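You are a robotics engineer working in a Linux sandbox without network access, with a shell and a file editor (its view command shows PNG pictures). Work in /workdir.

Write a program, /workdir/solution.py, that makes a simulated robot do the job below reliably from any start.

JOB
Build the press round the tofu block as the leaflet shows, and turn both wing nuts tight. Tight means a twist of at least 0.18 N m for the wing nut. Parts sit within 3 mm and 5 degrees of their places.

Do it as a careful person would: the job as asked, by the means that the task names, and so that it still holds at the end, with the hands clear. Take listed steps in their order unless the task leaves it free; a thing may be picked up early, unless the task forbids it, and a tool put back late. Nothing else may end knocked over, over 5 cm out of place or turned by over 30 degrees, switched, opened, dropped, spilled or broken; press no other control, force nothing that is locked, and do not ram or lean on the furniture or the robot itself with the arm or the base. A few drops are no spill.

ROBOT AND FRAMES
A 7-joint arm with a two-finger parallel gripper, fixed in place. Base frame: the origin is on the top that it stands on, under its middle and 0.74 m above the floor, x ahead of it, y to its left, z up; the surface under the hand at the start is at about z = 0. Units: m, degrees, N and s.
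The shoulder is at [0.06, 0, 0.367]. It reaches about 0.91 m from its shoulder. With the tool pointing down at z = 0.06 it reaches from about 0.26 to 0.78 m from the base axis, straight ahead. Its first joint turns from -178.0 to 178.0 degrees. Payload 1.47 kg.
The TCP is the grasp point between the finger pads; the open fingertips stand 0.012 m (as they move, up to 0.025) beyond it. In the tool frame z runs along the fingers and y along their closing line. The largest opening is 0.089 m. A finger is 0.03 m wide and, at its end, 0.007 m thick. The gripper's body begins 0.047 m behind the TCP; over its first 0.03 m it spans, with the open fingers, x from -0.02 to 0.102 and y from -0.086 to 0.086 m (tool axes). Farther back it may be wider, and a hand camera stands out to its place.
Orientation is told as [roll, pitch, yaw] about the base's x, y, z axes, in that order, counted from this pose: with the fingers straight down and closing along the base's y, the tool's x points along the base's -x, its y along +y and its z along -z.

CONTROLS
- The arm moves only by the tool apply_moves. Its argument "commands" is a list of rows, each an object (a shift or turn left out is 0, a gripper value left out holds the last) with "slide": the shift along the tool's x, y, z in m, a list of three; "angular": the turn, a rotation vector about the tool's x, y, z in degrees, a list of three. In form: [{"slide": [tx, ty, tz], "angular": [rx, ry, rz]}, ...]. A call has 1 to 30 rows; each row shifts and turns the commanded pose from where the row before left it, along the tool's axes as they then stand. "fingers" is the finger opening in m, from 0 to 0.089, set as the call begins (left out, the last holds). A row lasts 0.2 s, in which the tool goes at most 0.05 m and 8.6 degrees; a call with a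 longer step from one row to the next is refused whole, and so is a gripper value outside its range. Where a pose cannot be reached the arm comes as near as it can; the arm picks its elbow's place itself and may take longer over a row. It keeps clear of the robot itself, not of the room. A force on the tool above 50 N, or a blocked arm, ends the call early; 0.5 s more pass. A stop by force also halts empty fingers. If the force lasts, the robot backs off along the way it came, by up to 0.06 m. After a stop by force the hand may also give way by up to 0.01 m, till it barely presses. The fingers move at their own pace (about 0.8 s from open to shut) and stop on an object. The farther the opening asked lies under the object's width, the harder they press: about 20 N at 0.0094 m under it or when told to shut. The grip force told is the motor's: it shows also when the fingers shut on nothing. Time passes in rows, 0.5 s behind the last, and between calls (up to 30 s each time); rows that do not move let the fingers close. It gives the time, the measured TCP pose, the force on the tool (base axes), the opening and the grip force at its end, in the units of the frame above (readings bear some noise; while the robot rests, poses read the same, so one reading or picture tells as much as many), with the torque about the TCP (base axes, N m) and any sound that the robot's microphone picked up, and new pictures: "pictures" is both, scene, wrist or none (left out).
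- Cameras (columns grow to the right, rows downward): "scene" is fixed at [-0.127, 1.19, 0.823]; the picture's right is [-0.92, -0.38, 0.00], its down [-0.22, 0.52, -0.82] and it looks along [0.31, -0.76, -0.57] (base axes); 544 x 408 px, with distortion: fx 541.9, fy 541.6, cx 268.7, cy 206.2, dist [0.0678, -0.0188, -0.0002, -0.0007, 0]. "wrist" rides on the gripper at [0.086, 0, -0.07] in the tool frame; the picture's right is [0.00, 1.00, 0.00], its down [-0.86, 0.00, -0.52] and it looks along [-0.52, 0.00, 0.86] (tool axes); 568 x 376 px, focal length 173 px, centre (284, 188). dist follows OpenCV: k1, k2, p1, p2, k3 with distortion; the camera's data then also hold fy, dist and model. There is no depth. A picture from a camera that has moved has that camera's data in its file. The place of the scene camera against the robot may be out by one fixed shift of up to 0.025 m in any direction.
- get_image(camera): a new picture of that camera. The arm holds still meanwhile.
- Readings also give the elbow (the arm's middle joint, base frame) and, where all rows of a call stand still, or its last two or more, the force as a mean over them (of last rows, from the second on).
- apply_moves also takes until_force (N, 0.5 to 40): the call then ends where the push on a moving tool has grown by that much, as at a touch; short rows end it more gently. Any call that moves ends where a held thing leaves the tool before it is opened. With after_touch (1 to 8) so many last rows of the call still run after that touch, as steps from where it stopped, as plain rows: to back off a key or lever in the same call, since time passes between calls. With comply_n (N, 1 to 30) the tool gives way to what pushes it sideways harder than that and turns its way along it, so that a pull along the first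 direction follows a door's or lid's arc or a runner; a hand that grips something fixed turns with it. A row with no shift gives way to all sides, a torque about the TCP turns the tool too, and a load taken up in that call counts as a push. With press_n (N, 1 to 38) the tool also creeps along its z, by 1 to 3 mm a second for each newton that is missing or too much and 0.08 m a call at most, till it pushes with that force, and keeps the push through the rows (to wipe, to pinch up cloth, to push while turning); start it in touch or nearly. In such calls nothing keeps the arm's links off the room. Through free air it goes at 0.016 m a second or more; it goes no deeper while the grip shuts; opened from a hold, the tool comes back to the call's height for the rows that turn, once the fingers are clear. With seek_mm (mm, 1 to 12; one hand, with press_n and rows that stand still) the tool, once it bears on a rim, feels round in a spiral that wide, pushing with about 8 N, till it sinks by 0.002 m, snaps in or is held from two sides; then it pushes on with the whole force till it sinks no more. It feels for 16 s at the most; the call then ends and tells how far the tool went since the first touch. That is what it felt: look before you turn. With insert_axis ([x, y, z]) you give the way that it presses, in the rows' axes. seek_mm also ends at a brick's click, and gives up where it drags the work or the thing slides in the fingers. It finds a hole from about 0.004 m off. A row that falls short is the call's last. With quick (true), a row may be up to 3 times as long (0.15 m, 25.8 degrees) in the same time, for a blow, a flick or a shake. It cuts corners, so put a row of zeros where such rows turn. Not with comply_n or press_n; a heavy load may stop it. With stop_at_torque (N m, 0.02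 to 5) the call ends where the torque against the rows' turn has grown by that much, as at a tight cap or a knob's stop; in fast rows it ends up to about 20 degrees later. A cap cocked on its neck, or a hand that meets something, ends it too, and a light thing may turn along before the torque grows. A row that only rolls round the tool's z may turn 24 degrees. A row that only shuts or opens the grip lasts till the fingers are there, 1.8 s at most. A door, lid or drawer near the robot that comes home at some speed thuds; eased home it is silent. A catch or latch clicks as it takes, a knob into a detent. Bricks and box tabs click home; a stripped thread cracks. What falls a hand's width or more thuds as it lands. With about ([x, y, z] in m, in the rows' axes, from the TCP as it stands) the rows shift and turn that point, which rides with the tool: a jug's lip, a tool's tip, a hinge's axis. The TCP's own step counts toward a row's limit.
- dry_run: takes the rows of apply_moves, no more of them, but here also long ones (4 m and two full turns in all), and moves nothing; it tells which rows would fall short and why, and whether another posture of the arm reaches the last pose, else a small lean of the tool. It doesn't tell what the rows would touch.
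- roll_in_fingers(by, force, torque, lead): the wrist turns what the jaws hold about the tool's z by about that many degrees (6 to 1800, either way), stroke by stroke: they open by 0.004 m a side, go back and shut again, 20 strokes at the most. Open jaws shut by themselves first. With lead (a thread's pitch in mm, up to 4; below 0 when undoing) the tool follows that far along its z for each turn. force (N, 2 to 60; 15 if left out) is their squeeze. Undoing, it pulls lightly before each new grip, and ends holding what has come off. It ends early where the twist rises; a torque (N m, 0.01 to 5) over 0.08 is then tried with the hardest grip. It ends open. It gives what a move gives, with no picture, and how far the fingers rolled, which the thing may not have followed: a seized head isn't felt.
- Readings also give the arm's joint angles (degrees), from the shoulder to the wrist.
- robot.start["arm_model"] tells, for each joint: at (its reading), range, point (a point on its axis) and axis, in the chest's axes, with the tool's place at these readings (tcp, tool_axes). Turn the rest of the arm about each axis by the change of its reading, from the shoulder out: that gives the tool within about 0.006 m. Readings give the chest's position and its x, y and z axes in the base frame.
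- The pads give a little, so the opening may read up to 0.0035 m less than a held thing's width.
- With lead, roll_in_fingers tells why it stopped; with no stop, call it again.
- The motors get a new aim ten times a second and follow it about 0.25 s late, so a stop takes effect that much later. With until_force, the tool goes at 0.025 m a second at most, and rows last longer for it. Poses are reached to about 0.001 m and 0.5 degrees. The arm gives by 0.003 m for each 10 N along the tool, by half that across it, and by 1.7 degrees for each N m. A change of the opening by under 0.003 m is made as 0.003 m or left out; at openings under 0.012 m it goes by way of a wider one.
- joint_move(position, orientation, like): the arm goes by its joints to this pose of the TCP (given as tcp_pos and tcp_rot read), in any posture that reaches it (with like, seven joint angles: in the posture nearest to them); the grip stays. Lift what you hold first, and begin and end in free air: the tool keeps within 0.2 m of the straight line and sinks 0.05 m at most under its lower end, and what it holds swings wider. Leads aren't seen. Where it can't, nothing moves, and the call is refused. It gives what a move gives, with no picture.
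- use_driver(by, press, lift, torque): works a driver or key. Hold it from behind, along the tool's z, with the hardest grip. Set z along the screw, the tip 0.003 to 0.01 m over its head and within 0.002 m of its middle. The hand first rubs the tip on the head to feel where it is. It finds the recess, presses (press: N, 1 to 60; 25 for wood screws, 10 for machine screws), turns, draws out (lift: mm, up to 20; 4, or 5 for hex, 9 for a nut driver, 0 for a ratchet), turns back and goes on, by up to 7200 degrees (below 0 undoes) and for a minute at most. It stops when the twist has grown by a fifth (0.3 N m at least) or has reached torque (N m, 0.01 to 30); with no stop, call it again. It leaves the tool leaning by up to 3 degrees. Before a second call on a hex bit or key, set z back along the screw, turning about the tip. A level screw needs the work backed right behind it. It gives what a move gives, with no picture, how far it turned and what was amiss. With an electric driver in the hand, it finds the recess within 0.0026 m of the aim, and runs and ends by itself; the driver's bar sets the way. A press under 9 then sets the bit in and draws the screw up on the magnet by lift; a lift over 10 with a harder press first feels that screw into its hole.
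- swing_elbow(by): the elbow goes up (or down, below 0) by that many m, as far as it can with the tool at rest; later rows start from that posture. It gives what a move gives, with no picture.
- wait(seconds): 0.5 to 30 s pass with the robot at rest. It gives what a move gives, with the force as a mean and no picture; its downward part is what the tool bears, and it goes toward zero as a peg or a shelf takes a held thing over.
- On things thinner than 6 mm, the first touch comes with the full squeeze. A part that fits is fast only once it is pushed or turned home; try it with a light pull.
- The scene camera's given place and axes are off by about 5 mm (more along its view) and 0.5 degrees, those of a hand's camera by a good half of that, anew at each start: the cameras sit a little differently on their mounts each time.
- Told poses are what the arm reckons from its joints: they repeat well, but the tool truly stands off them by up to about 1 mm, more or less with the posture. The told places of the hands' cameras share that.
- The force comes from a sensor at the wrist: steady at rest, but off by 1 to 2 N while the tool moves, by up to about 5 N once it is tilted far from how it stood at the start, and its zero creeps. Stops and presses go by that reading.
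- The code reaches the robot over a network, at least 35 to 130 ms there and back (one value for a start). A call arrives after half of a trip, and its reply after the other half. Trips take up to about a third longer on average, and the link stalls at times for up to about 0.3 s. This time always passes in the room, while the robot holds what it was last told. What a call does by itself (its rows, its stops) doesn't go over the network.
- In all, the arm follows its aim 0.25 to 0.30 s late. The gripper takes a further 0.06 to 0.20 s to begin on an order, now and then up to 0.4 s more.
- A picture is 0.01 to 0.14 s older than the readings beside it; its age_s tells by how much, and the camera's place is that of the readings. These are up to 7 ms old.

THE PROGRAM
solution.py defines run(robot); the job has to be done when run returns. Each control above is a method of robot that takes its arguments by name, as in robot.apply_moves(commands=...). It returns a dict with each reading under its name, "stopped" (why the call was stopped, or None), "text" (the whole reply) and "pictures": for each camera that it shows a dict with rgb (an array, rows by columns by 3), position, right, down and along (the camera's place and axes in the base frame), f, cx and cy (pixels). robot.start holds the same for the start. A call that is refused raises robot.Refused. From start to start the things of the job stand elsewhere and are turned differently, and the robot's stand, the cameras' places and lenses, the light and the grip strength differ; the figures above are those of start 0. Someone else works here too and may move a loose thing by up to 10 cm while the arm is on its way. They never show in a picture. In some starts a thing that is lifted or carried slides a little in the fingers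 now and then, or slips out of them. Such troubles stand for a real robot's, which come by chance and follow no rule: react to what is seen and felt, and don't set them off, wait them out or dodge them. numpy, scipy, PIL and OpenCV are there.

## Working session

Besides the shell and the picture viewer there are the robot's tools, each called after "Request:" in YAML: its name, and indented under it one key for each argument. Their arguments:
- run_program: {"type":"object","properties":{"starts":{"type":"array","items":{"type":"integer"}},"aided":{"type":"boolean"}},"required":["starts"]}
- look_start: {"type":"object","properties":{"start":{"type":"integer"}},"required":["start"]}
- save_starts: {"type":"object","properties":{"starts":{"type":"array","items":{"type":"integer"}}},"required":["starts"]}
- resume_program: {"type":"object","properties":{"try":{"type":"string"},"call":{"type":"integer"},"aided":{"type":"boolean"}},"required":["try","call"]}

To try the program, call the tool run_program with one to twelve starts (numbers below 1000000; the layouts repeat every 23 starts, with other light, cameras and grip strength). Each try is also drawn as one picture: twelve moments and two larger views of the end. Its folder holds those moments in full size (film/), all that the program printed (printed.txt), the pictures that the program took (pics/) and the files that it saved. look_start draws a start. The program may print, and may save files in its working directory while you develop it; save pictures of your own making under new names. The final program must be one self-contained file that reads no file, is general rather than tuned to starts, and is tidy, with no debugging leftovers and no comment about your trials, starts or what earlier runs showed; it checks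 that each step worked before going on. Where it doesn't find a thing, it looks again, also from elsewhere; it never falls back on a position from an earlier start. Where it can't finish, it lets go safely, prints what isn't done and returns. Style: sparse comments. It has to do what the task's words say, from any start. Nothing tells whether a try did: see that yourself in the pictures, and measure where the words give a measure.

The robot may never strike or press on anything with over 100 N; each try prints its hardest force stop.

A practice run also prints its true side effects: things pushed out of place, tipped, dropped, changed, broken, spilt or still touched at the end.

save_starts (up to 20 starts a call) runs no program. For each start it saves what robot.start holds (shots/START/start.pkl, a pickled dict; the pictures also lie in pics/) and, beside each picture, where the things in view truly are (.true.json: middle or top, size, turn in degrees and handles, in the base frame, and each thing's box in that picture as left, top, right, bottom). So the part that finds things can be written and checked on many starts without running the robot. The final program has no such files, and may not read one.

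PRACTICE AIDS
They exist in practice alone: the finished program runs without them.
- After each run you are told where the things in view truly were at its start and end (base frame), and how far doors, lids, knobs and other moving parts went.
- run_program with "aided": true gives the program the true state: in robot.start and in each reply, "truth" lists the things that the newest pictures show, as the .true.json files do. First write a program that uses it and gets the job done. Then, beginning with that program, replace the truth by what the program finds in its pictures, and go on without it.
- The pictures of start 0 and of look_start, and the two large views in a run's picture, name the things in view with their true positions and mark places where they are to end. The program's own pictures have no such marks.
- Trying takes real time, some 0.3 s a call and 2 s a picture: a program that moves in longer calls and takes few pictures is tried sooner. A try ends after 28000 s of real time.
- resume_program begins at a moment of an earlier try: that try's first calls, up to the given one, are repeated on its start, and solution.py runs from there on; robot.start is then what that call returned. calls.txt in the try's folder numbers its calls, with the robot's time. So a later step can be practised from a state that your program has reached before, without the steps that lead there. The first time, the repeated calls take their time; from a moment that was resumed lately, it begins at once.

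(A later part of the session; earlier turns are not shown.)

```bash
cd /workdir; cat src/d_arm.py src/g_eyes.py
```

```text
# ---------------------------------------------------------------- the arm

SHOULDER = np.array([0.06, 0.0, 0.367])
UPPER_ARM, FOREARM, WRIST = (0.293, 0.0525), (0.3425, 0.0775), (0.2468, 0.076)  # length and offset
TOOL_DOWN = np.diag([-1.0, 1.0, -1.0])
WIDE_OPEN = 0.089


class Failed(Exception):
    """A step didn't work."""


class Lost(Failed):
    """A part isn't where it was thought to be."""


def pointing_down(p, camera_side):
    """The tool at p, fingers down, with its camera toward the given heading."""
    return Pose(p, turn(Z, camera_side + 180) @ TOOL_DOWN)


def around_shoulder(azimuth, radius, z):
    return SHOULDER * [1, 1, 0] + turn(Z, azimuth) @ [radius, 0, z]


def reach_of(p):
    return np.linalg.norm((p - SHOULDER)[:2])


def dot(a, b):
    return (a * b).sum(-1, keepdims=True)


def tool_at(joints):
    links = [0 * X, 0 * X, 0 * X, (UPPER_ARM[1], 0, UPPER_ARM[0]), (-FOREARM[1], 0, FOREARM[0]), 0 * X,
             (-WRIST[1], 0, WRIST[0])]
    pose = Pose(SHOULDER)
    for link, axis, angle in zip(links, itertools.cycle((Z, Y)), joints):
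        pose = pose @ Pose(link, turn(axis, angle))
    return pose @ Pose(R=turn(Z, 180))


def postures(tool):
    """The elbow-up joint angles that reach a tool pose, and each one's loads: 0 at ease, 1 at a limit."""
    def angle(a, b, axis):
        return np.arctan2(dot(np.cross(a, b), axis), dot(a, b))

    def link_axis(link, length, offset):
        return unit(link * length + np.cross(elbow_axis, link) * offset)

    roll, branch = (column.reshape(-1, 1) for column in np.meshgrid(np.radians(np.arange(-168, 169, 2)), SIGNS))
    offset, hinge = tool.x * np.cos(roll) - tool.y * np.sin(roll), -tool.y * np.cos(roll) - tool.x * np.sin(roll)
    wrist = tool.p - SHOULDER - WRIST[0] * tool.z - WRIST[1] * offset
    upper, fore, span = np.hypot(*UPPER_ARM), np.hypot(*FOREARM), np.sqrt(dot(wrist, wrist))

    # The elbow lies on a circle round the line to the wrist, where the forearm is square to the wrist's hinge.
    line, along_line = wrist / span, (upper ** 2 - fore ** 2 + span ** 2) / (2 * span)
    radius, across = np.sqrt(np.abs(upper ** 2 - along_line ** 2)), unit(hinge - line * dot(hinge, line))
    slant = np.arctan2(radius, span - along_line) + np.arctan2(FOREARM[1], FOREARM[0])
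    aside = dot(hinge, line) / np.maximum(dot(hinge, across), 1e-9) / np.tan(slant)
    outward = across * aside + np.cross(line, across) * branch * np.sqrt(np.abs(1 - aside ** 2))
    elbow = line * along_line + outward * radius

    elbow_axis = unit(np.cross(elbow, wrist))
    upper_axis, fore_axis = link_axis(elbow, UPPER_ARM[0], -UPPER_ARM[1]), link_axis(wrist - elbow, *FOREARM)
    side = unit(np.cross(Z, upper_axis))
    side *= np.where(dot(side, elbow_axis) < 0, -1, 1)
    joints = np.degrees(np.hstack([angle(Y, side, Z), angle(Z, upper_axis, side), angle(side, elbow_axis, upper_axis),
                                   angle(upper_axis, fore_axis, elbow_axis) % (2 * np.pi),
                                   angle(elbow_axis, hinge, fore_axis), angle(fore_axis, tool.z, hinge), roll]))
    loads = np.hstack([(joints - [0, 0, 0, 110, 0, 42, 0]) / [172, 112, 120, 69.5, 170, 125, 170],
                       np.sqrt(np.abs(elbow_axis[:, 2:]) / 0.7)])
    elbow_up = dot(elbow_axis, np.cross(Z, wrist))[:, 0] > 0
    usable = elbow_up & (np.abs(np.hstack([aside, along_line / upper, loads[:, :7]])) < 1).all(1)
    return joints[usable], np.abs(loads[usable])


def posture(tool):
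    """The easiest joint angles for a tool pose, and their greatest load."""
    joints, loads = postures(tool)
    if not len(joints):
        return None, np.inf
    easiest = (loads ** 8).sum(1).argmin()
    return joints[easiest], loads[easiest].max()


def posture_for(path, now, inertia):
    """The joint angles from which the tool can best go along a path. inertia favours those near the present ones."""
    costs, after = np.zeros(1), None
    for tool in path[::-1]:
        joints, loads = postures(tool)
        if not len(joints):
            raise Failed("a pose is out of reach")
        onward = 0 if after is None else (costs + cdist(joints, after, "sqeuclidean") / 150).min(1)
        costs, after = onward + (loads ** 8).sum(1) + loads[:, 2] ** 2 + loads[:, -1] ** 4, joints
    change = inertia * (((after - now) / 180) ** 2).sum(1) + 0.5 * (after[:, 5] * now[5] < 0)
    return after[np.argmin(costs / len(path) + change)]


def joint_routes(start, goal):
    """Ways between two postures, as lists of postures: the straight one, then ones that draw the arm in."""
    def drawn_in(q, shoulder):
        return np.array([q[0], shoulder, q[2], 150, q[4], np.clip(q[5], shoulder - 30, 30 - shoulder), q[6]])

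    yield [start, goal]
    for shoulder in -22, -35:
        yield [start, drawn_in((start + goal) / 2, shoulder), goal]
        yield [start, drawn_in(start, shoulder), drawn_in(goal, shoulder), goal]


def between(a, b, share):
    return Pose(a.p + (b.p - a.p) * share, a.R @ cv2.Rodrigues(cv2.Rodrigues(a.R.T @ b.R)[0] * share)[0])


def steps(a, b, stride=0.045, twist=8.0):
    n = int(max(a.distance(b) / stride, a.angle(b) / twist)) + 1
    return [between(a, b, (i + 1) / n) for i in range(n)]


class Arm:
    """The robot's controls in the base frame. aim is the commanded pose, pose the measured one."""

    def __init__(self, robot):
        self.robot = robot
        self._read(robot.start)
        self.aim = self.pose

    def _read(self, reply):
        self.reply = reply
        turned = Rotation.from_euler("xyz", reply["tcp_rot"], degrees=True).as_matrix()
        self.pose = Pose(reply["tcp_pos"], turned @ TOOL_DOWN)
        self.joints, self.opening = np.array(reply["joint angles"]), reply["gripper_width"]
        self.force, self.torque = np.array(reply["ft_force"]), np.array(reply["ft_torque"])
        self.squeeze, self.stopped = reply["gripper_force"], reply["stopped"]

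    def _rows(self, path):
        """The rows for a path, rounded as the robot does it, and the pose at which they end."""
        rows, end = [], self.aim
        for pose in path:
            move = end.inv() @ pose
            slide, angular = move.p.round(4), Rotation.from_matrix(move.R).as_rotvec(degrees=True).round(1)
            rows.append({"slide": slide.tolist(), "angular": angular.tolist()})
            end = end @ Pose(slide, turn(angular, np.linalg.norm(angular)))
        return rows, end

    def follow(self, path, **options):
        """Runs through the poses, one row each. Tells whether the tool got to the last."""
        for part in (path[i:i + 30] for i in range(0, len(path), 30)):
            rows, end = self._rows(part)
            self._read(self.robot.apply_moves(commands=rows, **options))
            if self.stopped or self.pose.distance(end) > 5 * MM or self.pose.angle(end) > 3:
                passed = [self.pose]
                if "row's line" in str(self.stopped):
                    passed = [p for a, b in zip([self.aim] + part, part) for p in steps(a, b, 0.2 * MM, 0.2)]
                self.aim = min(passed, key=lambda p: p.distance(self.pose) + MM * p.angle(self.pose))
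                return False
            self.aim = end
        return True

    def line(self, goal, stride=0.045, **options):
        return self.follow(steps(self.aim, goal, stride), **options)

    def move(self, goal, stride=0.045, **options):
        if not self.line(goal, stride, **options):
            raise Failed(f"the hand didn't get there ({self.stopped or 'out of reach'})")

    def shift(self, by, stride=0.045, **options):
        return self.line(self.aim.shifted(by), stride, **options)

    def rest(self, rows=2, **options):
        self.follow([self.aim] * rows, **options)

    def press_down(self, force, **options):
        self.rest(press_n=force, insert_axis=(-self.aim.R[2]).tolist(), **options)
        self.aim = self.pose

    def grip(self, opening):
        self.rest(1, fingers=float(np.clip(opening, 0, WIDE_OPEN)))

    def swing_to(self, joints, splits=3):
        """Goes straight to a posture by the joints, in shorter legs where the robot refuses a long one."""
        goal = tool_at(joints)
        angles = Rotation.from_matrix(goal.R @ TOOL_DOWN).as_euler("xyz", degrees=True)
        try:
            self._read(self.robot.joint_move(position=goal.p.tolist(), orientation=angles.tolist(),
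                                             like=joints.tolist()))
        except self.robot.Refused as refusal:
            if not splits:
                raise Failed(f"the arm can't go there ({refusal})") from None
            self.swing_to((self.joints + joints) / 2, splits - 1)
            return self.swing_to(joints, splits - 1)
        self.aim = goal
        if self.stopped or self.pose.distance(goal) > 5 * MM:
            self.aim = self.pose
            raise Failed(f"the arm stopped on its way ({self.stopped})")


# ---------------------------------------------------------------- getting about and looking

class Scout:
    """Moves the hand through free air, and keeps the model of the bench up to date from its camera."""

    def __init__(self, robot):
        self.robot, self.arm, self.mount, self.bench = robot, Arm(robot), Pose(), None

    def room(self):
        return Room(self.bench or Bench(Pose(-X)))

    def look(self):
        picture = self.robot.get_image(camera="wrist")["pictures"]["wrist"]
        u, _, v = np.linalg.svd(np.stack([picture[axis] for axis in ("right", "down", "along")], 1))
        return View(picture, Pose(picture["position"], u @ v) @ self.mount, self.arm.pose, self.arm.opening)

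    def outline(self):
        """Points all over the hand, in the tool's frame."""
        return np.vstack([finger_skin(round(self.arm.opening / MM)), HOUSING])[::3]

    def aloft(self, tool):
        return overhead(tool, 0.185 - (self.outline() @ tool.R[2]).min())

    def rise(self):
        arm, top = self.arm, self.aloft(self.arm.aim)
        if arm.aim.p[2] < top.p[2] - 0.01:
            clear = arm.aim.at_height(max(arm.aim.p[2], top.p[2] - 0.08))
            arm.follow(steps(arm.aim, clear, 0.02) + steps(clear, top, 0.02))

    def travel(self, goal, *then, inertia=0.3):
        """Goes to a pose over the top of everything, in a posture that also suits the poses that come next."""
        arm, above, room, outline = self.arm, self.aloft(goal), self.room(), self.outline()

        def risk(route):
            tools = [tool_at(q) for a, b in zip(route, route[1:]) for q in np.linspace(a, b, 14)[1:-1]]
            tight = max(0.012 - room.gap(tool(outline), 0.012) for tool in tools)
            wide = max(min(tool.p[2] - 0.33, reach_of(tool.p) - 0.5) for tool in tools)
            low = min(arm.aim.p[2], above.p[2]) - 0.02 - min(tool.p[2] for tool in tools)
            return 10 * tight + max(wide, 0) + max(low, 0)

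        self.rise()
        stations = [above, goal, *then]
        path = [above] + [tool for a, b in zip(stations, stations[1:]) for tool in steps(a, b, 0.06, 50)]
        routes = joint_routes(arm.joints, posture_for(path, arm.joints, inertia))
        route = next(routes)
        for joints in (min([route, *routes], key=risk) if risk(route) else route)[1:]:
            arm.swing_to(joints)
        if goal.distance(above) > MM:
            arm.move(goal, 0.025)

    def look_at(self, spot, side, height=0.25):
        """A view from above a spot, with the camera turned by about side degrees from outward."""
        room, azimuth = self.room(), np.clip(heading(spot - SHOULDER), -125, 90)
        options = []
        for radius, yaw in itertools.product(np.arange(0.22, 0.67, 0.04), side + np.arange(-60, 61, 30)):
            camera = around_shoulder(azimuth, radius, height)
            tool = pointing_down(camera - turn(Z, azimuth + yaw) @ X * 0.05, azimuth + yaw)
            options.append((room.cost(tool, WIDE_OPEN) + abs(radius - reach_of(spot)) * 20 + abs(yaw - side) / 90, tool))
        self.travel(min(options, key=first)[1])
        return self.look()

    def sweep(self, side):
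        """Views of the whole table, from an arc round the robot."""
        self.rise()
        self.arm.grip(WIDE_OPEN)
        azimuths, views = range(90, -121, -35), []
        for azimuth in azimuths if heading(self.arm.aim.p - SHOULDER) > -15 else azimuths[::-1]:
            self.travel(pointing_down(around_shoulder(azimuth, 0.36, 0.32), azimuth + side) @ Pose(R=turn(Y, 12)))
            views.append(self.look())
        return views

    def study_base(self, guess):
        """Looks at the base from several sides, which also tells how the camera sits on its mount."""
        azimuth, views = heading(guess.p - SHOULDER), []
        across = azimuth + (heading(guess.y) - azimuth + 90) % 180 - 90
        for side in sorted([azimuth - 100, azimuth + 100], key=lambda s: -abs(s - across)) + [across]:
            self.travel(pointing_down(guess.p + 0.19 * Z, side))
            views.append(self.look())
        base, _, score = calibrate(guess, views)
        if score > 0.4:
            self.arm.move(self.arm.aim.at_height(0.19).shifted(base.p - guess.p), fingers=0.04)
            self.arm.move(self.arm.aim.at_height(0.11), 0.02)
            base, self.mount, _ = calibrate(base, views + [self.look()])
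            self.bench = Bench(base)

    def survey(self):
        views = []
        for side in 70, -70:
            views += self.sweep(side)
            for _, guess in itertools.islice(apart([s for view in views for s in base_sightings(view)], 0.05), 2):
                self.study_base(guess)
                if self.bench:
                    for view in views:
                        view.camera = view.camera @ self.mount
                    return self.survey_boards(views)
        raise Failed("the base of the press wasn't found")

    def survey_boards(self, views):
        self.bench.find_surroundings(views)
        self.rise()
        self.arm.grip(WIDE_OPEN)
        for kind, pose in self.bench.boards:
            aside = 0.07 * unit(np.cross(Z, pose.p - SHOULDER))
            views += [self.look_at(pose.p + sign * aside, sign * 70) for sign in SIGNS]
            if kind is RACK:
                self.bench.read_rack(pose, views)
        self.bench.take_stock(views)

    def locate_base(self, view, hidden_by=()):
        bench, others = self.bench, [*self.bench.seated, *hidden_by]
        pose, score = fit(BASE, bench.base.pose.at_height(0), [view], others, FLAT, (4, 3, 2, 2))
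        if score < SURE:
            views = [self.look_at(bench.base.pose.p, side, 0.28) for side in (-80, 80)]
            guesses = [apart([s for view in views for s in base_sightings(view)], 0.01, 5),
                       apart(sightings(BASE, BASE.rests, views, bench.base.pose.p, 0.12), 0.01, 5)]
            pose, score = max((fit(BASE, guess, views, (), FLAT, (12, 9, 6, 4, 3, 2, 2))
                               for some in guesses for _, guess in itertools.islice(some, 15)), key=lambda r: r[1])
            if score < SURE:
                raise Failed("the base isn't where it was")
        bench.move_base(pose)
        return score

    def recognise(self, thing, views):
        """Brings a loose part's pose up to date."""
        kind, bench, others = thing.kind, self.bench, self.bench.things(thing)
        found = [bench.settle(kind, thing.pose, views, others)]
        if bench.floor(thing.pose.p) > 0.02:
            found.append(fit(kind, thing.pose, views, others, (10, 10, 2, 4, 4, 20))[::-1])
        if kind is NUT or max(found, key=first)[0] < 0.5:
            found += bench.candidates(kind, views, [thing.pose.p], 0.02, but=thing)
        score, pose = max(found, key=first)
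        if score < SURE:
            raise Lost(f"the {kind.name} isn't where it was")
        thing.pose = nearest_twin(kind, right_way_up(kind, pose), thing.pose)
        return score

    def look_round(self, spot):
        """Checks the loose parts near a spot, and looks there for those that are missing."""
        bench, views = self.bench, [self.look_at(spot, side) for side in (-80, 80)]
        for thing in [thing for thing in bench.loose if np.linalg.norm((thing.pose.p - spot)[:2]) < 0.15]:
            try:
                self.recognise(thing, views)
            except Lost:
                bench.loose.remove(thing)
        bench.search(views, level_grid(spot, 0, 0.1, 1).reshape(-1, 3), 0.45)

    def find(self, kind):
        bench = self.bench
        for side in -70, 70, 0, None:
            parts = [thing for thing in bench.loose if thing.kind is kind]
            if parts:
                return parts
            if side is not None:
                bench.take_stock(self.sweep(side) + [self.look_at(pose.p, side) for _, pose in bench.boards])
        raise Failed(f"the {kind.name} wasn't found")
```

```bash
cd /workdir; cat src/f_plan.py
```

```text
# ---------------------------------------------------------------- choosing grasps

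CRUISE = 0.21
WRIST_SKIN = unit(np.vstack([box(1, 1, 1), np.eye(3), -np.eye(3)])) * 0.065


def overhead(tool, z=CRUISE):
    """The pose at the travelling height from which the tool comes down to a pose."""
    return Pose(around_shoulder(heading(tool.p - SHOULDER), min(reach_of(tool.p), 0.66), max(z, tool.p[2])), tool.R)


class Room:
    """The things on the bench as upright blocks, to keep the hand clear of them."""

    def __init__(self, bench, but=None):
        self.bench, self.blocks = bench, []
        self.slopes = [thing for thing in bench.fixtures if thing.kind is LEAFLET]
        for kind, pose in bench.things(but):
            for piece in [] if kind is LEAFLET else [kind.corners] if kind is NUT else kind.pieces:
                middle, size, yaw = cv2.minAreaRect(np.float32(pose(piece)[:, :2]))
                top = Pose([*middle, pose(piece)[:, 2].max()], turn(Z, yaw))
                self.blocks.append((top.inv(), np.array([*size, 0]) / 2))

    def gap(self, points, enough=0.015):
        """The least distance of the points from any thing, up to enough."""
        low, high = points.min(0), points.max(0)
        for frame, half in self.blocks:
            if np.linalg.norm(frame((low + high) / 2)[:2]) < np.linalg.norm((high - low)[:2]) / 2 + half.sum() + enough:
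                local = frame(points[points[:, 2] < enough - frame.p[2]])
                local[:, :2] = np.abs(local[:, :2])
                enough = np.linalg.norm(np.maximum(local - half, 0), axis=1).min(initial=enough)
        return min([enough] + [kind.distance(pose.inv()(points)).min() - 5 * MM for kind, pose in self.slopes])

    def cost(self, tool, *openings):
        """How awkward a pose of the hand is; infinite where it can't be taken."""
        joints, strain = posture(tool)
        if strain >= 1 or reach_of(tool.p - 0.33 * tool.z) > max(0.52, reach_of(tool.p) + 0.13):
            return np.inf
        wrist = WRIST_SKIN - WRIST[0] * Z - WRIST[1] * turn(Z, -joints[6])[:, 0]
        points = tool(np.vstack([finger_skin(round(opening / MM)) for opening in openings] + [HOUSING, wrist]))
        low = points[points[:, 2] < 0.012]
        gap = self.gap(points)
        if gap < 1.5 * MM or np.any(low[:, 2] < self.bench.floor(low) - 0.5 * MM):
            return np.inf
        return 2 * strain ** 6 + (4 * MM / gap) ** 1.5


class Grasp:
    """A pose of the tool on a part, in the part's frame. stops: how often the part has to be put down after it."""

    def __init__(self, tool, width, play, cost, stops=0):
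        self.tool, self.width, self.opening, self.cost, self.stops = tool, width * MM, (width + play) * MM, cost, stops


def pinch(point, camera_side, width, depth, pitch=0, lean=0):
    """The tool with its fingertips depth mm beyond a point, at an opening of width mm."""
    R = pointing_down(point, camera_side).R @ turn(X, lean) @ turn(Y, pitch)
    return Pose(point - R[:, 2] * (fingertip(width * MM) - depth * MM), R)


@functools.cache
def upright_grasps(kind):
    def family(width, play, depths, pitches=(0,), shifts=(0,), leans=(0,), sides=(0, 180), extra=0.0):
        for side, depth, pitch, shift, lean in itertools.product(sides, depths, pitches, shifts, leans):
            cost = extra + (pitch / 25) ** 2 + abs(shift) / 25 + abs(lean) / 5 + (depths[0] - depth) / 8
            point = kind.high * Z + turn(Z, side) @ X * shift * MM
            askew = kind is NUT and (pitch, shift) != (0, 0)
            yield Grasp(pinch(point, side, width, depth, pitch, lean), width, play, cost, int(askew))

    if kind is TOFU:
        return [*family(54, 14, (28, 20), (0, -10, 10, -20, 20, 30), (0, -10, 10)),
                *family(54, 10, (18, 13), (0, -15, 15), leans=(-6, 6, -12, 12, -18, 18))]
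    if kind is LONG_SIDE:
        return [*family(10, 12, (14,), (0, -12, 12), (0, -15, 15))]
    if kind is SHORT_SIDE:
        return [*family(10, 10, (10,), (-20, 20, -26, 26), (0, -4, 4, -8, 8))]
    if kind is LID:
        return [*family(26, 14, (18, 13), (0, -15, 15, -30, 30)),
                *family(56, 14, (18, 13), (0, -15, 15, -30, 30), sides=(90, 270), extra=0.5)]
    if kind is BAR:
        return [*family(30, 14, (13, 10), (0, -10, 10), (0, -15, 15, -30, 30))]
    if kind is COLLAR:
        return [*family(24, 12, (10,), shifts=(0, -7, 7), sides=range(0, 360, 15)),
                *family(24, 12, (8,), (-10, 10), sides=range(0, 360, 15), extra=0.5)]
    return [*family(42, 12, (18, 13, 9), (0, -15, 15), (0, -8, 8), sides=(90, 270))]


def lying_grasps(kind, pose, floor):
    """Grasps from above on a part that isn't upright, rated by how squarely the two pads meet it."""
    surface = pose(kind.surface)
    bottom, top = surface[:, 2].min(), surface[:, 2].max()
    deepest = {NUT: 0, COLLAR: bottom + 6 * MM}.get(kind, 0.4 * bottom + 0.6 * top - 4 * MM)
    for yaw, shift in itertools.product(range(0, 360, 15), (0, -8, 8, -13, 13, -18, 18)):
        side = yaw + heading(pose.z if pose.tilt < 150 else pose.x)
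        frame = Pose(pose.p * [1, 1, 0], turn(Z, side)) @ Pose(shift * MM * X)
        local = frame.inv()(surface)
        within = local[np.abs(local[:, 0]) < 14.5 * MM]
        low, high = within[:, 1].min() / MM, within[:, 1].max() / MM
        level = max(deepest, floor(frame(box(16, (low - 13, low, high, high + 13), (0,)))).max())
        within = within[within[:, 2] > level + MM]
        if high - low > 78 or len(within) < 10:
            continue
        near, far = (within[y > y.max() - 0.7 * MM][:, ::2] for y in (within[:, 1], -within[:, 1]))
        width = np.ptp(within[:, 1]) / MM
        skew = np.degrees(np.arctan2(np.linalg.norm(near.mean(0) - far.mean(0)) / MM, width))
        off_pad = np.abs([near[:, 0].mean(), far[:, 0].mean()]).max() / (12 * MM)
        if kind in (NUT, COLLAR):
            stands = yaw in ((0,) if kind is NUT else (0, 180)) and local[:, 0].min() < -18 * MM
        else:
            stands = yaw % 90 == 0
        if skew < 32:
            tool = pinch(frame((low + high) / 2 * MM * Y + level * Z), side, width, 0)
            yield Grasp(pose.inv() @ tool, width, 10, (skew / 15) ** 2 + off_pad ** 4 + abs(shift) / 50, 2 - stands)


LEVEL = 30
REVERSIBLE = TOFU, BAR, COLLAR
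RIGHTS_ITSELF = {NUT: 32, COLLAR: 40, TOFU: 48, BAR: 50}  # the tilt from which it falls upright


def right_way_up(kind, pose):
    return pose @ Pose(R=UPSIDE_DOWN) if kind in REVERSIBLE and pose.z[2] < 0 else pose


def nearest_twin(kind, pose, like):
    """Of the poses in which a part looks the same, the one most like another."""
    turns = range(0, 360, 1 if kind is COLLAR else 180)
    return min((pose @ Pose(R=turn(Z, yaw)) for yaw in turns), key=like.angle)


class Planner:
    """Finds how to take a part so that it gets to one of its seats, if need be by way of a stop on the bench."""
    STOP = 12

    def __init__(self, bench, thing):
        self.bench, self.kind, self.room = bench, thing.kind, Room(bench, thing)
        self.best_seat = functools.cache(self._best_seat)

    def _best_seat(self, grasp):
        """The cost and the pose of the easiest free seat for a part held so."""
        turns = range(0, 360, 15 if self.kind in (COLLAR, NUT) else 180)
        stroke = [Pose(R=turn(Z, yaw)) @ grasp.tool for yaw in ((0, -90, -180) if self.kind is NUT else (0,))]
        poses = [seat @ Pose(R=turn(Z, yaw)) for seat in self.bench.free_seats(self.kind) for yaw in turns]
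        costs = [max(self.room.cost(self.bench.base.pose @ pose @ tool, grasp.opening) for tool in stroke)
                 for pose in poses]
        return min(costs), poses[np.argmin(costs)]

    def spots(self):
        """Level, empty places on and between the boards, at an easy reach."""
        corners = np.vstack([pose(kind.corners) for kind, pose in self.bench.boards + [self.bench.base]])
        area = cv2.convexHull(np.float32(corners[:, :2]))
        scored = []
        for spot in level_grid(self.bench.base.pose.p, 0, 0.025, 24).reshape(-1, 3):
            levels = self.bench.floor(spot + box(33, 33, (0,)))
            if cv2.pointPolygonTest(area, spot[:2], False) > 0 and levels.min() == levels.max() < 0.02:
                gap = self.room.gap(spot[None], 0.15)
                scored += [(gap - abs(reach_of(spot) - 0.36) / 2, Pose(spot + levels[0] * Z))] * int(gap > 0.035)
        return [pose.p for _, pose in itertools.islice(apart(scored, 0.06), 3 if self.kind.radius < 0.03 else 8)]

    def fits_there(self, pose):
        points = pose(self.kind.surface)
        return np.ptp(self.bench.floor(points)) == 0 and self.room.gap(points) > 0.012

    def best_grasp(self, pose, bias=lambda tool: 0):
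        """The cost and the grasp that is best for the part at a pose."""
        choice = upright_grasps(self.kind) if pose.tilt < LEVEL else lying_grasps(self.kind, pose, self.bench.floor)
        best, chosen = np.inf, None
        for cost, grasp in sorted(((g.cost + g.stops * self.STOP + bias(pose @ g.tool), g) for g in choice), key=first):
            if cost < best:
                cost += self.room.cost(pose @ grasp.tool, grasp.width, grasp.opening)
            if cost < best and not grasp.stops:
                cost += min(self.best_seat(grasp)[0], self.STOP)
            if cost < best:
                best, chosen = cost, grasp
        return best, chosen

    def stop(self, grasp, pose):
        """How to put down a part that was taken at a pose, and how it will then rest."""
        def tipped(up, tilt):
            return turn(np.cross(up, Z), angle_between(up, Z) - tilt) @ pose.R

        if pose.tilt < LEVEL:
            ways = [(0, tipped(pose.z, 0), tipped(pose.z, 0))]
        else:
            ways = [(self.STOP, tipped(pose.z, 90), tipped(pose.z, 90)), (2 * self.STOP, pose.R, pose.R)]
            for up in [] if grasp.stops > 1 else [pose.z, -pose.z] if self.kind in REVERSIBLE else [pose.z]:
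                ways += [(tilt / 10, tipped(up, tilt), tipped(up, 0))
                         for tilt in range(RIGHTS_ITSELF.get(self.kind, 0), 0, -4)[:5]]
        options = []
        for spot, yaw, (cost, put, rest) in itertools.product(self.spots, range(0, 360, 15), ways):
            put, rest = (self.kind.resting(Pose(spot, turn(Z, yaw) @ R), spot[2]) for R in (put, rest))
            if self.fits_there(rest):
                options.append((cost + self.room.cost(put.shifted(2 * MM * Z) @ grasp.tool, grasp.opening), put, rest))
        best, chosen = np.inf, None
        for cost, put, rest in sorted(options, key=first)[:20]:
            cost += self.room.cost(overhead(put @ grasp.tool), grasp.opening)
            if cost < best:
                cost += self.best_grasp(right_way_up(self.kind, rest))[0]
                best, chosen = min((best, chosen), (cost, (put, rest)), key=first)
        if chosen is None:
            raise Failed(f"there is no place to put the {self.kind.name} down")
        return chosen
```

```bash
cd /workdir; cat src/h_build.py
```

```text
# ---------------------------------------------------------------- building

ENTRY = {TOFU: 0, LONG_SIDE: 8, SHORT_SIDE: 54, LID: 18, BAR: 36, COLLAR: 20, NUT: 8}  # mm over the seat
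HOME = {LONG_SIDE: 3.5, SHORT_SIDE: 13}
TOFU_SQUEEZES = 0.0568, 0.0537, 0.0506, 0.0475
THREAD_PITCH = 1.25 * MM
THREAD_START, WING_GRIP = 149.7 * MM, 4.2 * MM
TIGHT = 0.3  # N m, with a margin over the 0.18 asked for


class Builder(Scout):
    def __init__(self, robot):
        super().__init__(robot)
        self.held = self.grasp = self.in_hand = None
        self.bad_grasps = []

    def room(self):
        return Room(self.bench, self.held) if self.held else super().room()

    def outline(self):
        load = [self.in_hand(self.held.kind.surface[::5])] if self.held else []
        return np.vstack([super().outline(), *load])

    def approach(self, thing, planner):
        """Brings the open fingers over a part, looking at it from two heights. Returns the grasp."""
        arm, views, last = self.arm, [], None

        def bias(tool):
            failures = sum(bad.angle(tool) < 8 and bad.distance(tool) < 0.01 for bad in self.bad_grasps)
            return 4 * failures + (last.angle(tool) / 20 if last else 0)

        for _ in range(7):
            grasp = planner.best_grasp(thing.pose, bias)[1]
            if grasp is None:
                raise Lost(f"the {thing.kind.name} can't be gripped where it lies")
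            tool = thing.pose @ grasp.tool
            if views and (tool.angle(last) > 16 or tool.distance(last) > 0.012):
                views = []
            if len(views) == 2:
                return grasp
            tips = tool(finger_skin(round(grasp.opening / MM)))[:, 2].min()
            level_with_top, last = tool.shifted(way_out(tool) * (thing.top - tips)), tool
            if views:
                arm.move(level_with_top.shifted(0.012 * Z), 5 * MM, until_force=6)
            else:
                self.travel(self.aloft(level_with_top), level_with_top, tool)
                arm.move(level_with_top.shifted(0.06 * Z), 0.02, fingers=grasp.opening)
            views.append(self.look())
            self.recognise(thing, views)
        raise Lost(f"the {thing.kind.name} can't be made out")

    def take(self, thing, grasp):
        arm, kind, tool = self.arm, thing.kind, thing.pose @ grasp.tool
        self.bad_grasps.append(tool)
        height = (arm.aim.p - tool.p) @ way_out(tool)
        arm.move(tool.shifted(way_out(tool) * (height - 6 * MM)), 5 * MM, fingers=grasp.opening)
        tips = tool(finger_skin(round(grasp.width / MM)))
        if (tips[:, 2] - self.bench.floor(tips)).min() > 1.5 * MM:
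            arm.line(tool, 2 * MM, until_force=4)
        elif arm.line(tool.shifted(MM * Z), 2 * MM, until_force=4):
            arm.shift(-7 * MM * Z, 0.7 * MM, until_force=3)
            arm.shift(Z * (fingertip(grasp.width) - fingertip(grasp.opening) - 0.5 * MM))
        if arm.pose.distance(tool) > 3 * MM:
            raise Failed(f"the fingers met something on their way down to the {kind.name}")

        if kind is TOFU:
            self.squeeze_gently()
        else:
            arm.grip(grasp.width - 0.014)
        self.held, self.grasp, self.in_hand = thing, grasp, arm.pose.inv() @ thing.pose
        arm.shift(0.016 * Z, 4 * MM)
        self.inspect_grip(self.look())
        self.bad_grasps.pop()

    def squeeze_gently(self):
        for opening in TOFU_SQUEEZES:
            self.arm.rest(4, fingers=opening)
        self.arm.rest(6)

    def holding(self):
        give = 0.01 if self.held and self.held.kind is TOFU else 5 * MM
        return bool(self.held) and self.arm.squeeze > 1 and abs(self.arm.opening - self.grasp.width) < give

    def inspect_grip(self, view):
        """Finds how the held part sits between the pads."""
        kind, tool = self.held.kind, self.arm.pose
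        if not self.holding():
            raise Lost(f"the {kind.name} isn't in the fingers")
        score, self.held.pose = fit_in_hand(kind, tool @ self.in_hand, view)
        self.in_hand = tool.inv() @ self.held.pose
        return score

    def present_grasp(self):
        return Grasp(self.in_hand.inv(), self.grasp.opening / MM, 0, 0, self.grasp.stops)

    def release(self):
        self.held.pose, self.held = self.arm.pose @ self.in_hand, None
        self.arm.grip(self.grasp.opening)

    def withdraw(self):
        self.arm.shift(0.035 * way_out(self.arm.aim), 0.01)

    def let_go(self):
        self.release()
        self.withdraw()

    def put_down(self, planner):
        """Leaves the held part on the bench, so that it can be taken in a better way."""
        arm, thing = self.arm, self.held
        put, rest = planner.stop(self.present_grasp(), arm.pose @ self.in_hand)
        tool = put @ self.in_hand.inv()
        self.travel(tool.shifted(0.05 * Z), tool)
        self.inspect_grip(self.look())
        self.lower()
        self.let_go()
        thing.pose = right_way_up(thing.kind, rest)

    def lower(self):
        pose = self.arm.pose @ self.in_hand
        drop = pose(self.held.kind.corners)[:, 2].min() - self.bench.floor(pose.p)
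        if self.arm.shift((4 * MM - drop) * Z, 3 * MM, until_force=4):
            self.arm.shift(-9 * MM * Z, 0.7 * MM, until_force=2.5)

    def aim_at(self, seat, height):
        """The tool's pose that holds the part at a height over its seat."""
        return (self.bench.base.pose @ seat).shifted(height * Z) @ self.in_hand.inv()

    def sight(self):
        view = self.look()
        self.inspect_grip(view)
        self.locate_base(view, [self.held])

    def line_up(self, seat):
        """Carries the held part to just over the place where it meets the press."""
        kind, entry = self.held.kind, ENTRY[self.held.kind] * MM
        home = self.aim_at(seat, 0)
        stroke = [home @ Pose(R=turn(Z, angle)) for angle in (90, 180) if kind is NUT]
        self.travel(self.aloft(home), home, *stroke, inertia=1.5 if kind is TOFU else 0.1)
        self.sight()
        if self.arm.aim.angle(self.aim_at(seat, 0)) > 25:
            self.travel(self.aloft(self.aim_at(seat, 0)), self.aim_at(seat, 0))
        self.arm.move(self.aim_at(seat, 0).at_height(self.arm.aim.p[2] - 0.01), 0.02)
        self.arm.move(self.aim_at(seat, entry + 7 * MM), 5 * MM, until_force=5)
        self.sight()

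    def height_over(self, seat):
        return self.arm.pose.p[2] - self.aim_at(seat, 0).p[2]

    def touch_down(self, seat):
        """Lowers the held part toward its seat till it bears on something."""
        for level, stride in (ENTRY[self.held.kind] - 3, 0.8), (3, 1.5), (-8, 0.8):
            drop = self.height_over(seat) - level * MM
            if drop > 0 and not self.arm.shift(-drop * Z, stride * MM, until_force=3.5):
                break

    def insert(self, seat):
        """Lowers the held part into its seat, feeling round for the way in where it meets a rim."""
        arm, kind = self.arm, self.held.kind
        arm.move(self.aim_at(seat, max(self.height_over(seat), (ENTRY[kind] + 3) * MM)), 2 * MM)
        for _ in range(5):
            self.touch_down(seat)
            if kind in (TOFU, NUT) or self.height_over(seat) < HOME.get(kind, 8) * MM:
                return
            arm.press_down(6, seek_mm=4)
            if self.height_over(seat) < HOME.get(kind, 8) * MM:
                return
        raise Failed(f"the {kind.name} didn't go in")

    def confirm(self, thing, seat):
        """Checks from the pictures that a part sits in its place."""
        bench, kind, views = self.bench, thing.kind, []
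        for side in None, 70, -70:
            views.append(self.look() if side is None else self.look_at(thing.pose.p, side, 0.22))
            place = bench.base.pose @ seat
            slack = FLAT if kind is TOFU else (5, 5, 1, 1.5, 1.5, 10)
            start = thing.pose.at_height(place.p[2]) if kind is TOFU else thing.pose
            pose, score = fit(kind, start, views, bench.things(thing), slack, (5, 3, 2, 2))
            askew = pose.tilt if kind in (COLLAR, NUT) else pose.angle(place)
            if score > SURE and pose.distance(place) < 2.4 * MM and askew < (2 if kind is TOFU else 4):
                thing.pose = pose
                bench.loose.remove(thing)
                bench.seated.append(thing)
                return score
        thing.pose = pose
        raise Failed(f"the {kind.name} doesn't sit right")

    def start_thread(self, stud):
        """Gives the held nut a quarter turn, and pulls on it to feel that the thread has taken."""
        arm = self.arm
        arm.follow(helix(arm.aim, stud, 90, 10), press_n=3)
        arm.aim = arm.pose
        if arm.shift(3 * MM * Z, 0.3 * MM, until_force=2.5) or not self.holding():
            raise Failed("the wing nut didn't take the thread")

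    def screw_down(self, nut):
        """Turns a started nut down its stud in half turns, by the flats of its wings, till it is tight."""
        arm = self.arm
        start = pointing_down(nut.pose.at_height(THREAD_START + WING_GRIP + fingertip(0)).p, heading(arm.pose.x) + 90)
        for _ in range(20):
            arm.follow(helix(arm.aim, start.p, -((heading(start.x) - heading(arm.aim.x) + 45) % 360 - 45), 20, 0))
            arm.move(start)
            arm.grip(0)
            if arm.opening > 8 * MM:
                start = start.shifted(1.5 * MM * Z)
            elif not arm.follow(helix(start, start.p, 180, 4), stop_at_torque=0.08) and self.tighten():
                nut.pose = Pose(nut.pose.p, turn(Z, heading(arm.pose.x))).at_height(SEATS[NUT][0].p[2])
                return
            else:
                start = (arm.aim @ Pose(R=turn(Z, 180)))
            drag = arm.force
            arm.grip(0.054)
            start = start.shifted((drag - arm.force) * [1, 1, 0] * 0.07 * MM)
        raise Failed("the wing nut doesn't come tight")

    def tighten(self):
        arm = self.arm
        for _ in range(22):
            arm.follow([arm.aim @ Pose(R=turn(Z, 2))])
            twist = arm.torque[2]
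            arm.rest(1)
            if min(twist, arm.torque[2]) > TIGHT:
                return True
        return False

    def recover(self, thing, planner, origin):
        spots = [thing.pose.p]
        if self.holding():
            return self.put_down(planner)
        if self.held:
            self.let_go()
            spots = [origin, thing.pose.p, (origin + thing.pose.p) / 2]
        self.rise()
        self.arm.grip(WIDE_OPEN)
        self.bench.loose.remove(thing)
        for spot in spots:
            if self.bench.missing(thing.kind):
                self.look_round(spot)

    def parts_left(self):
        return [kind for kind in SEATS for _ in (self.bench.free_seats(kind) if self.bench else SEATS[kind])]

    def awkwardness(self, thing):
        return sum(bad.distance(thing.pose) < 0.06 for bad in self.bad_grasps), thing.pose.distance(self.bench.base.pose)

    def mount_part(self, kind):
        for _ in range(10):
            thing = min(self.find(kind), key=self.awkwardness)
            planner, origin = Planner(self.bench, thing), thing.pose.p
            try:
                self.take(thing, self.approach(thing, planner))
                cost, seat = (np.inf, None) if self.grasp.stops else planner.best_seat(self.present_grasp())
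                if cost == np.inf:
                    self.put_down(planner)
                    continue
                self.line_up(seat)
                self.insert(seat)
                if kind is NUT:
                    self.start_thread((self.arm.pose @ self.in_hand).p)
                self.release()
                if kind is NUT:
                    self.screw_down(thing)
                    self.arm.grip(0.054)
                self.withdraw()
                return self.confirm(thing, seat)
            except Failed as trouble:
                print(f"Trying again: {trouble}.")
                self.recover(thing, planner, origin)
        raise Failed(f"the {kind.name} couldn't be fitted")


def helix(tool, axis, angle, step, pitch=THREAD_PITCH):
    """The way of a tool that turns a right-handed nut down an upright axis."""
    angles = np.linspace(0, angle, int(abs(angle) / step) + 2)[1:]
    return [tool.turned(turn(-Z, a), axis).shifted(-pitch * a / 360 * Z) for a in angles]


def way_out(tool):
    """The steepest direction in which the pads slide off a part."""
    return unit(Z - tool.y * tool.y[2])


def run(robot):
    builder = Builder(robot)
    try:
        builder.survey()
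        while builder.parts_left():
            builder.mount_part(builder.parts_left()[0])
        print("The press is built and both wing nuts are tight.")
    except Failed as trouble:
        print(f"Stopped: {trouble}. Not done: {', '.join(kind.name for kind in builder.parts_left())}.")
        if builder.holding():
            builder.lower()
            builder.let_go()
    builder.rise()
```

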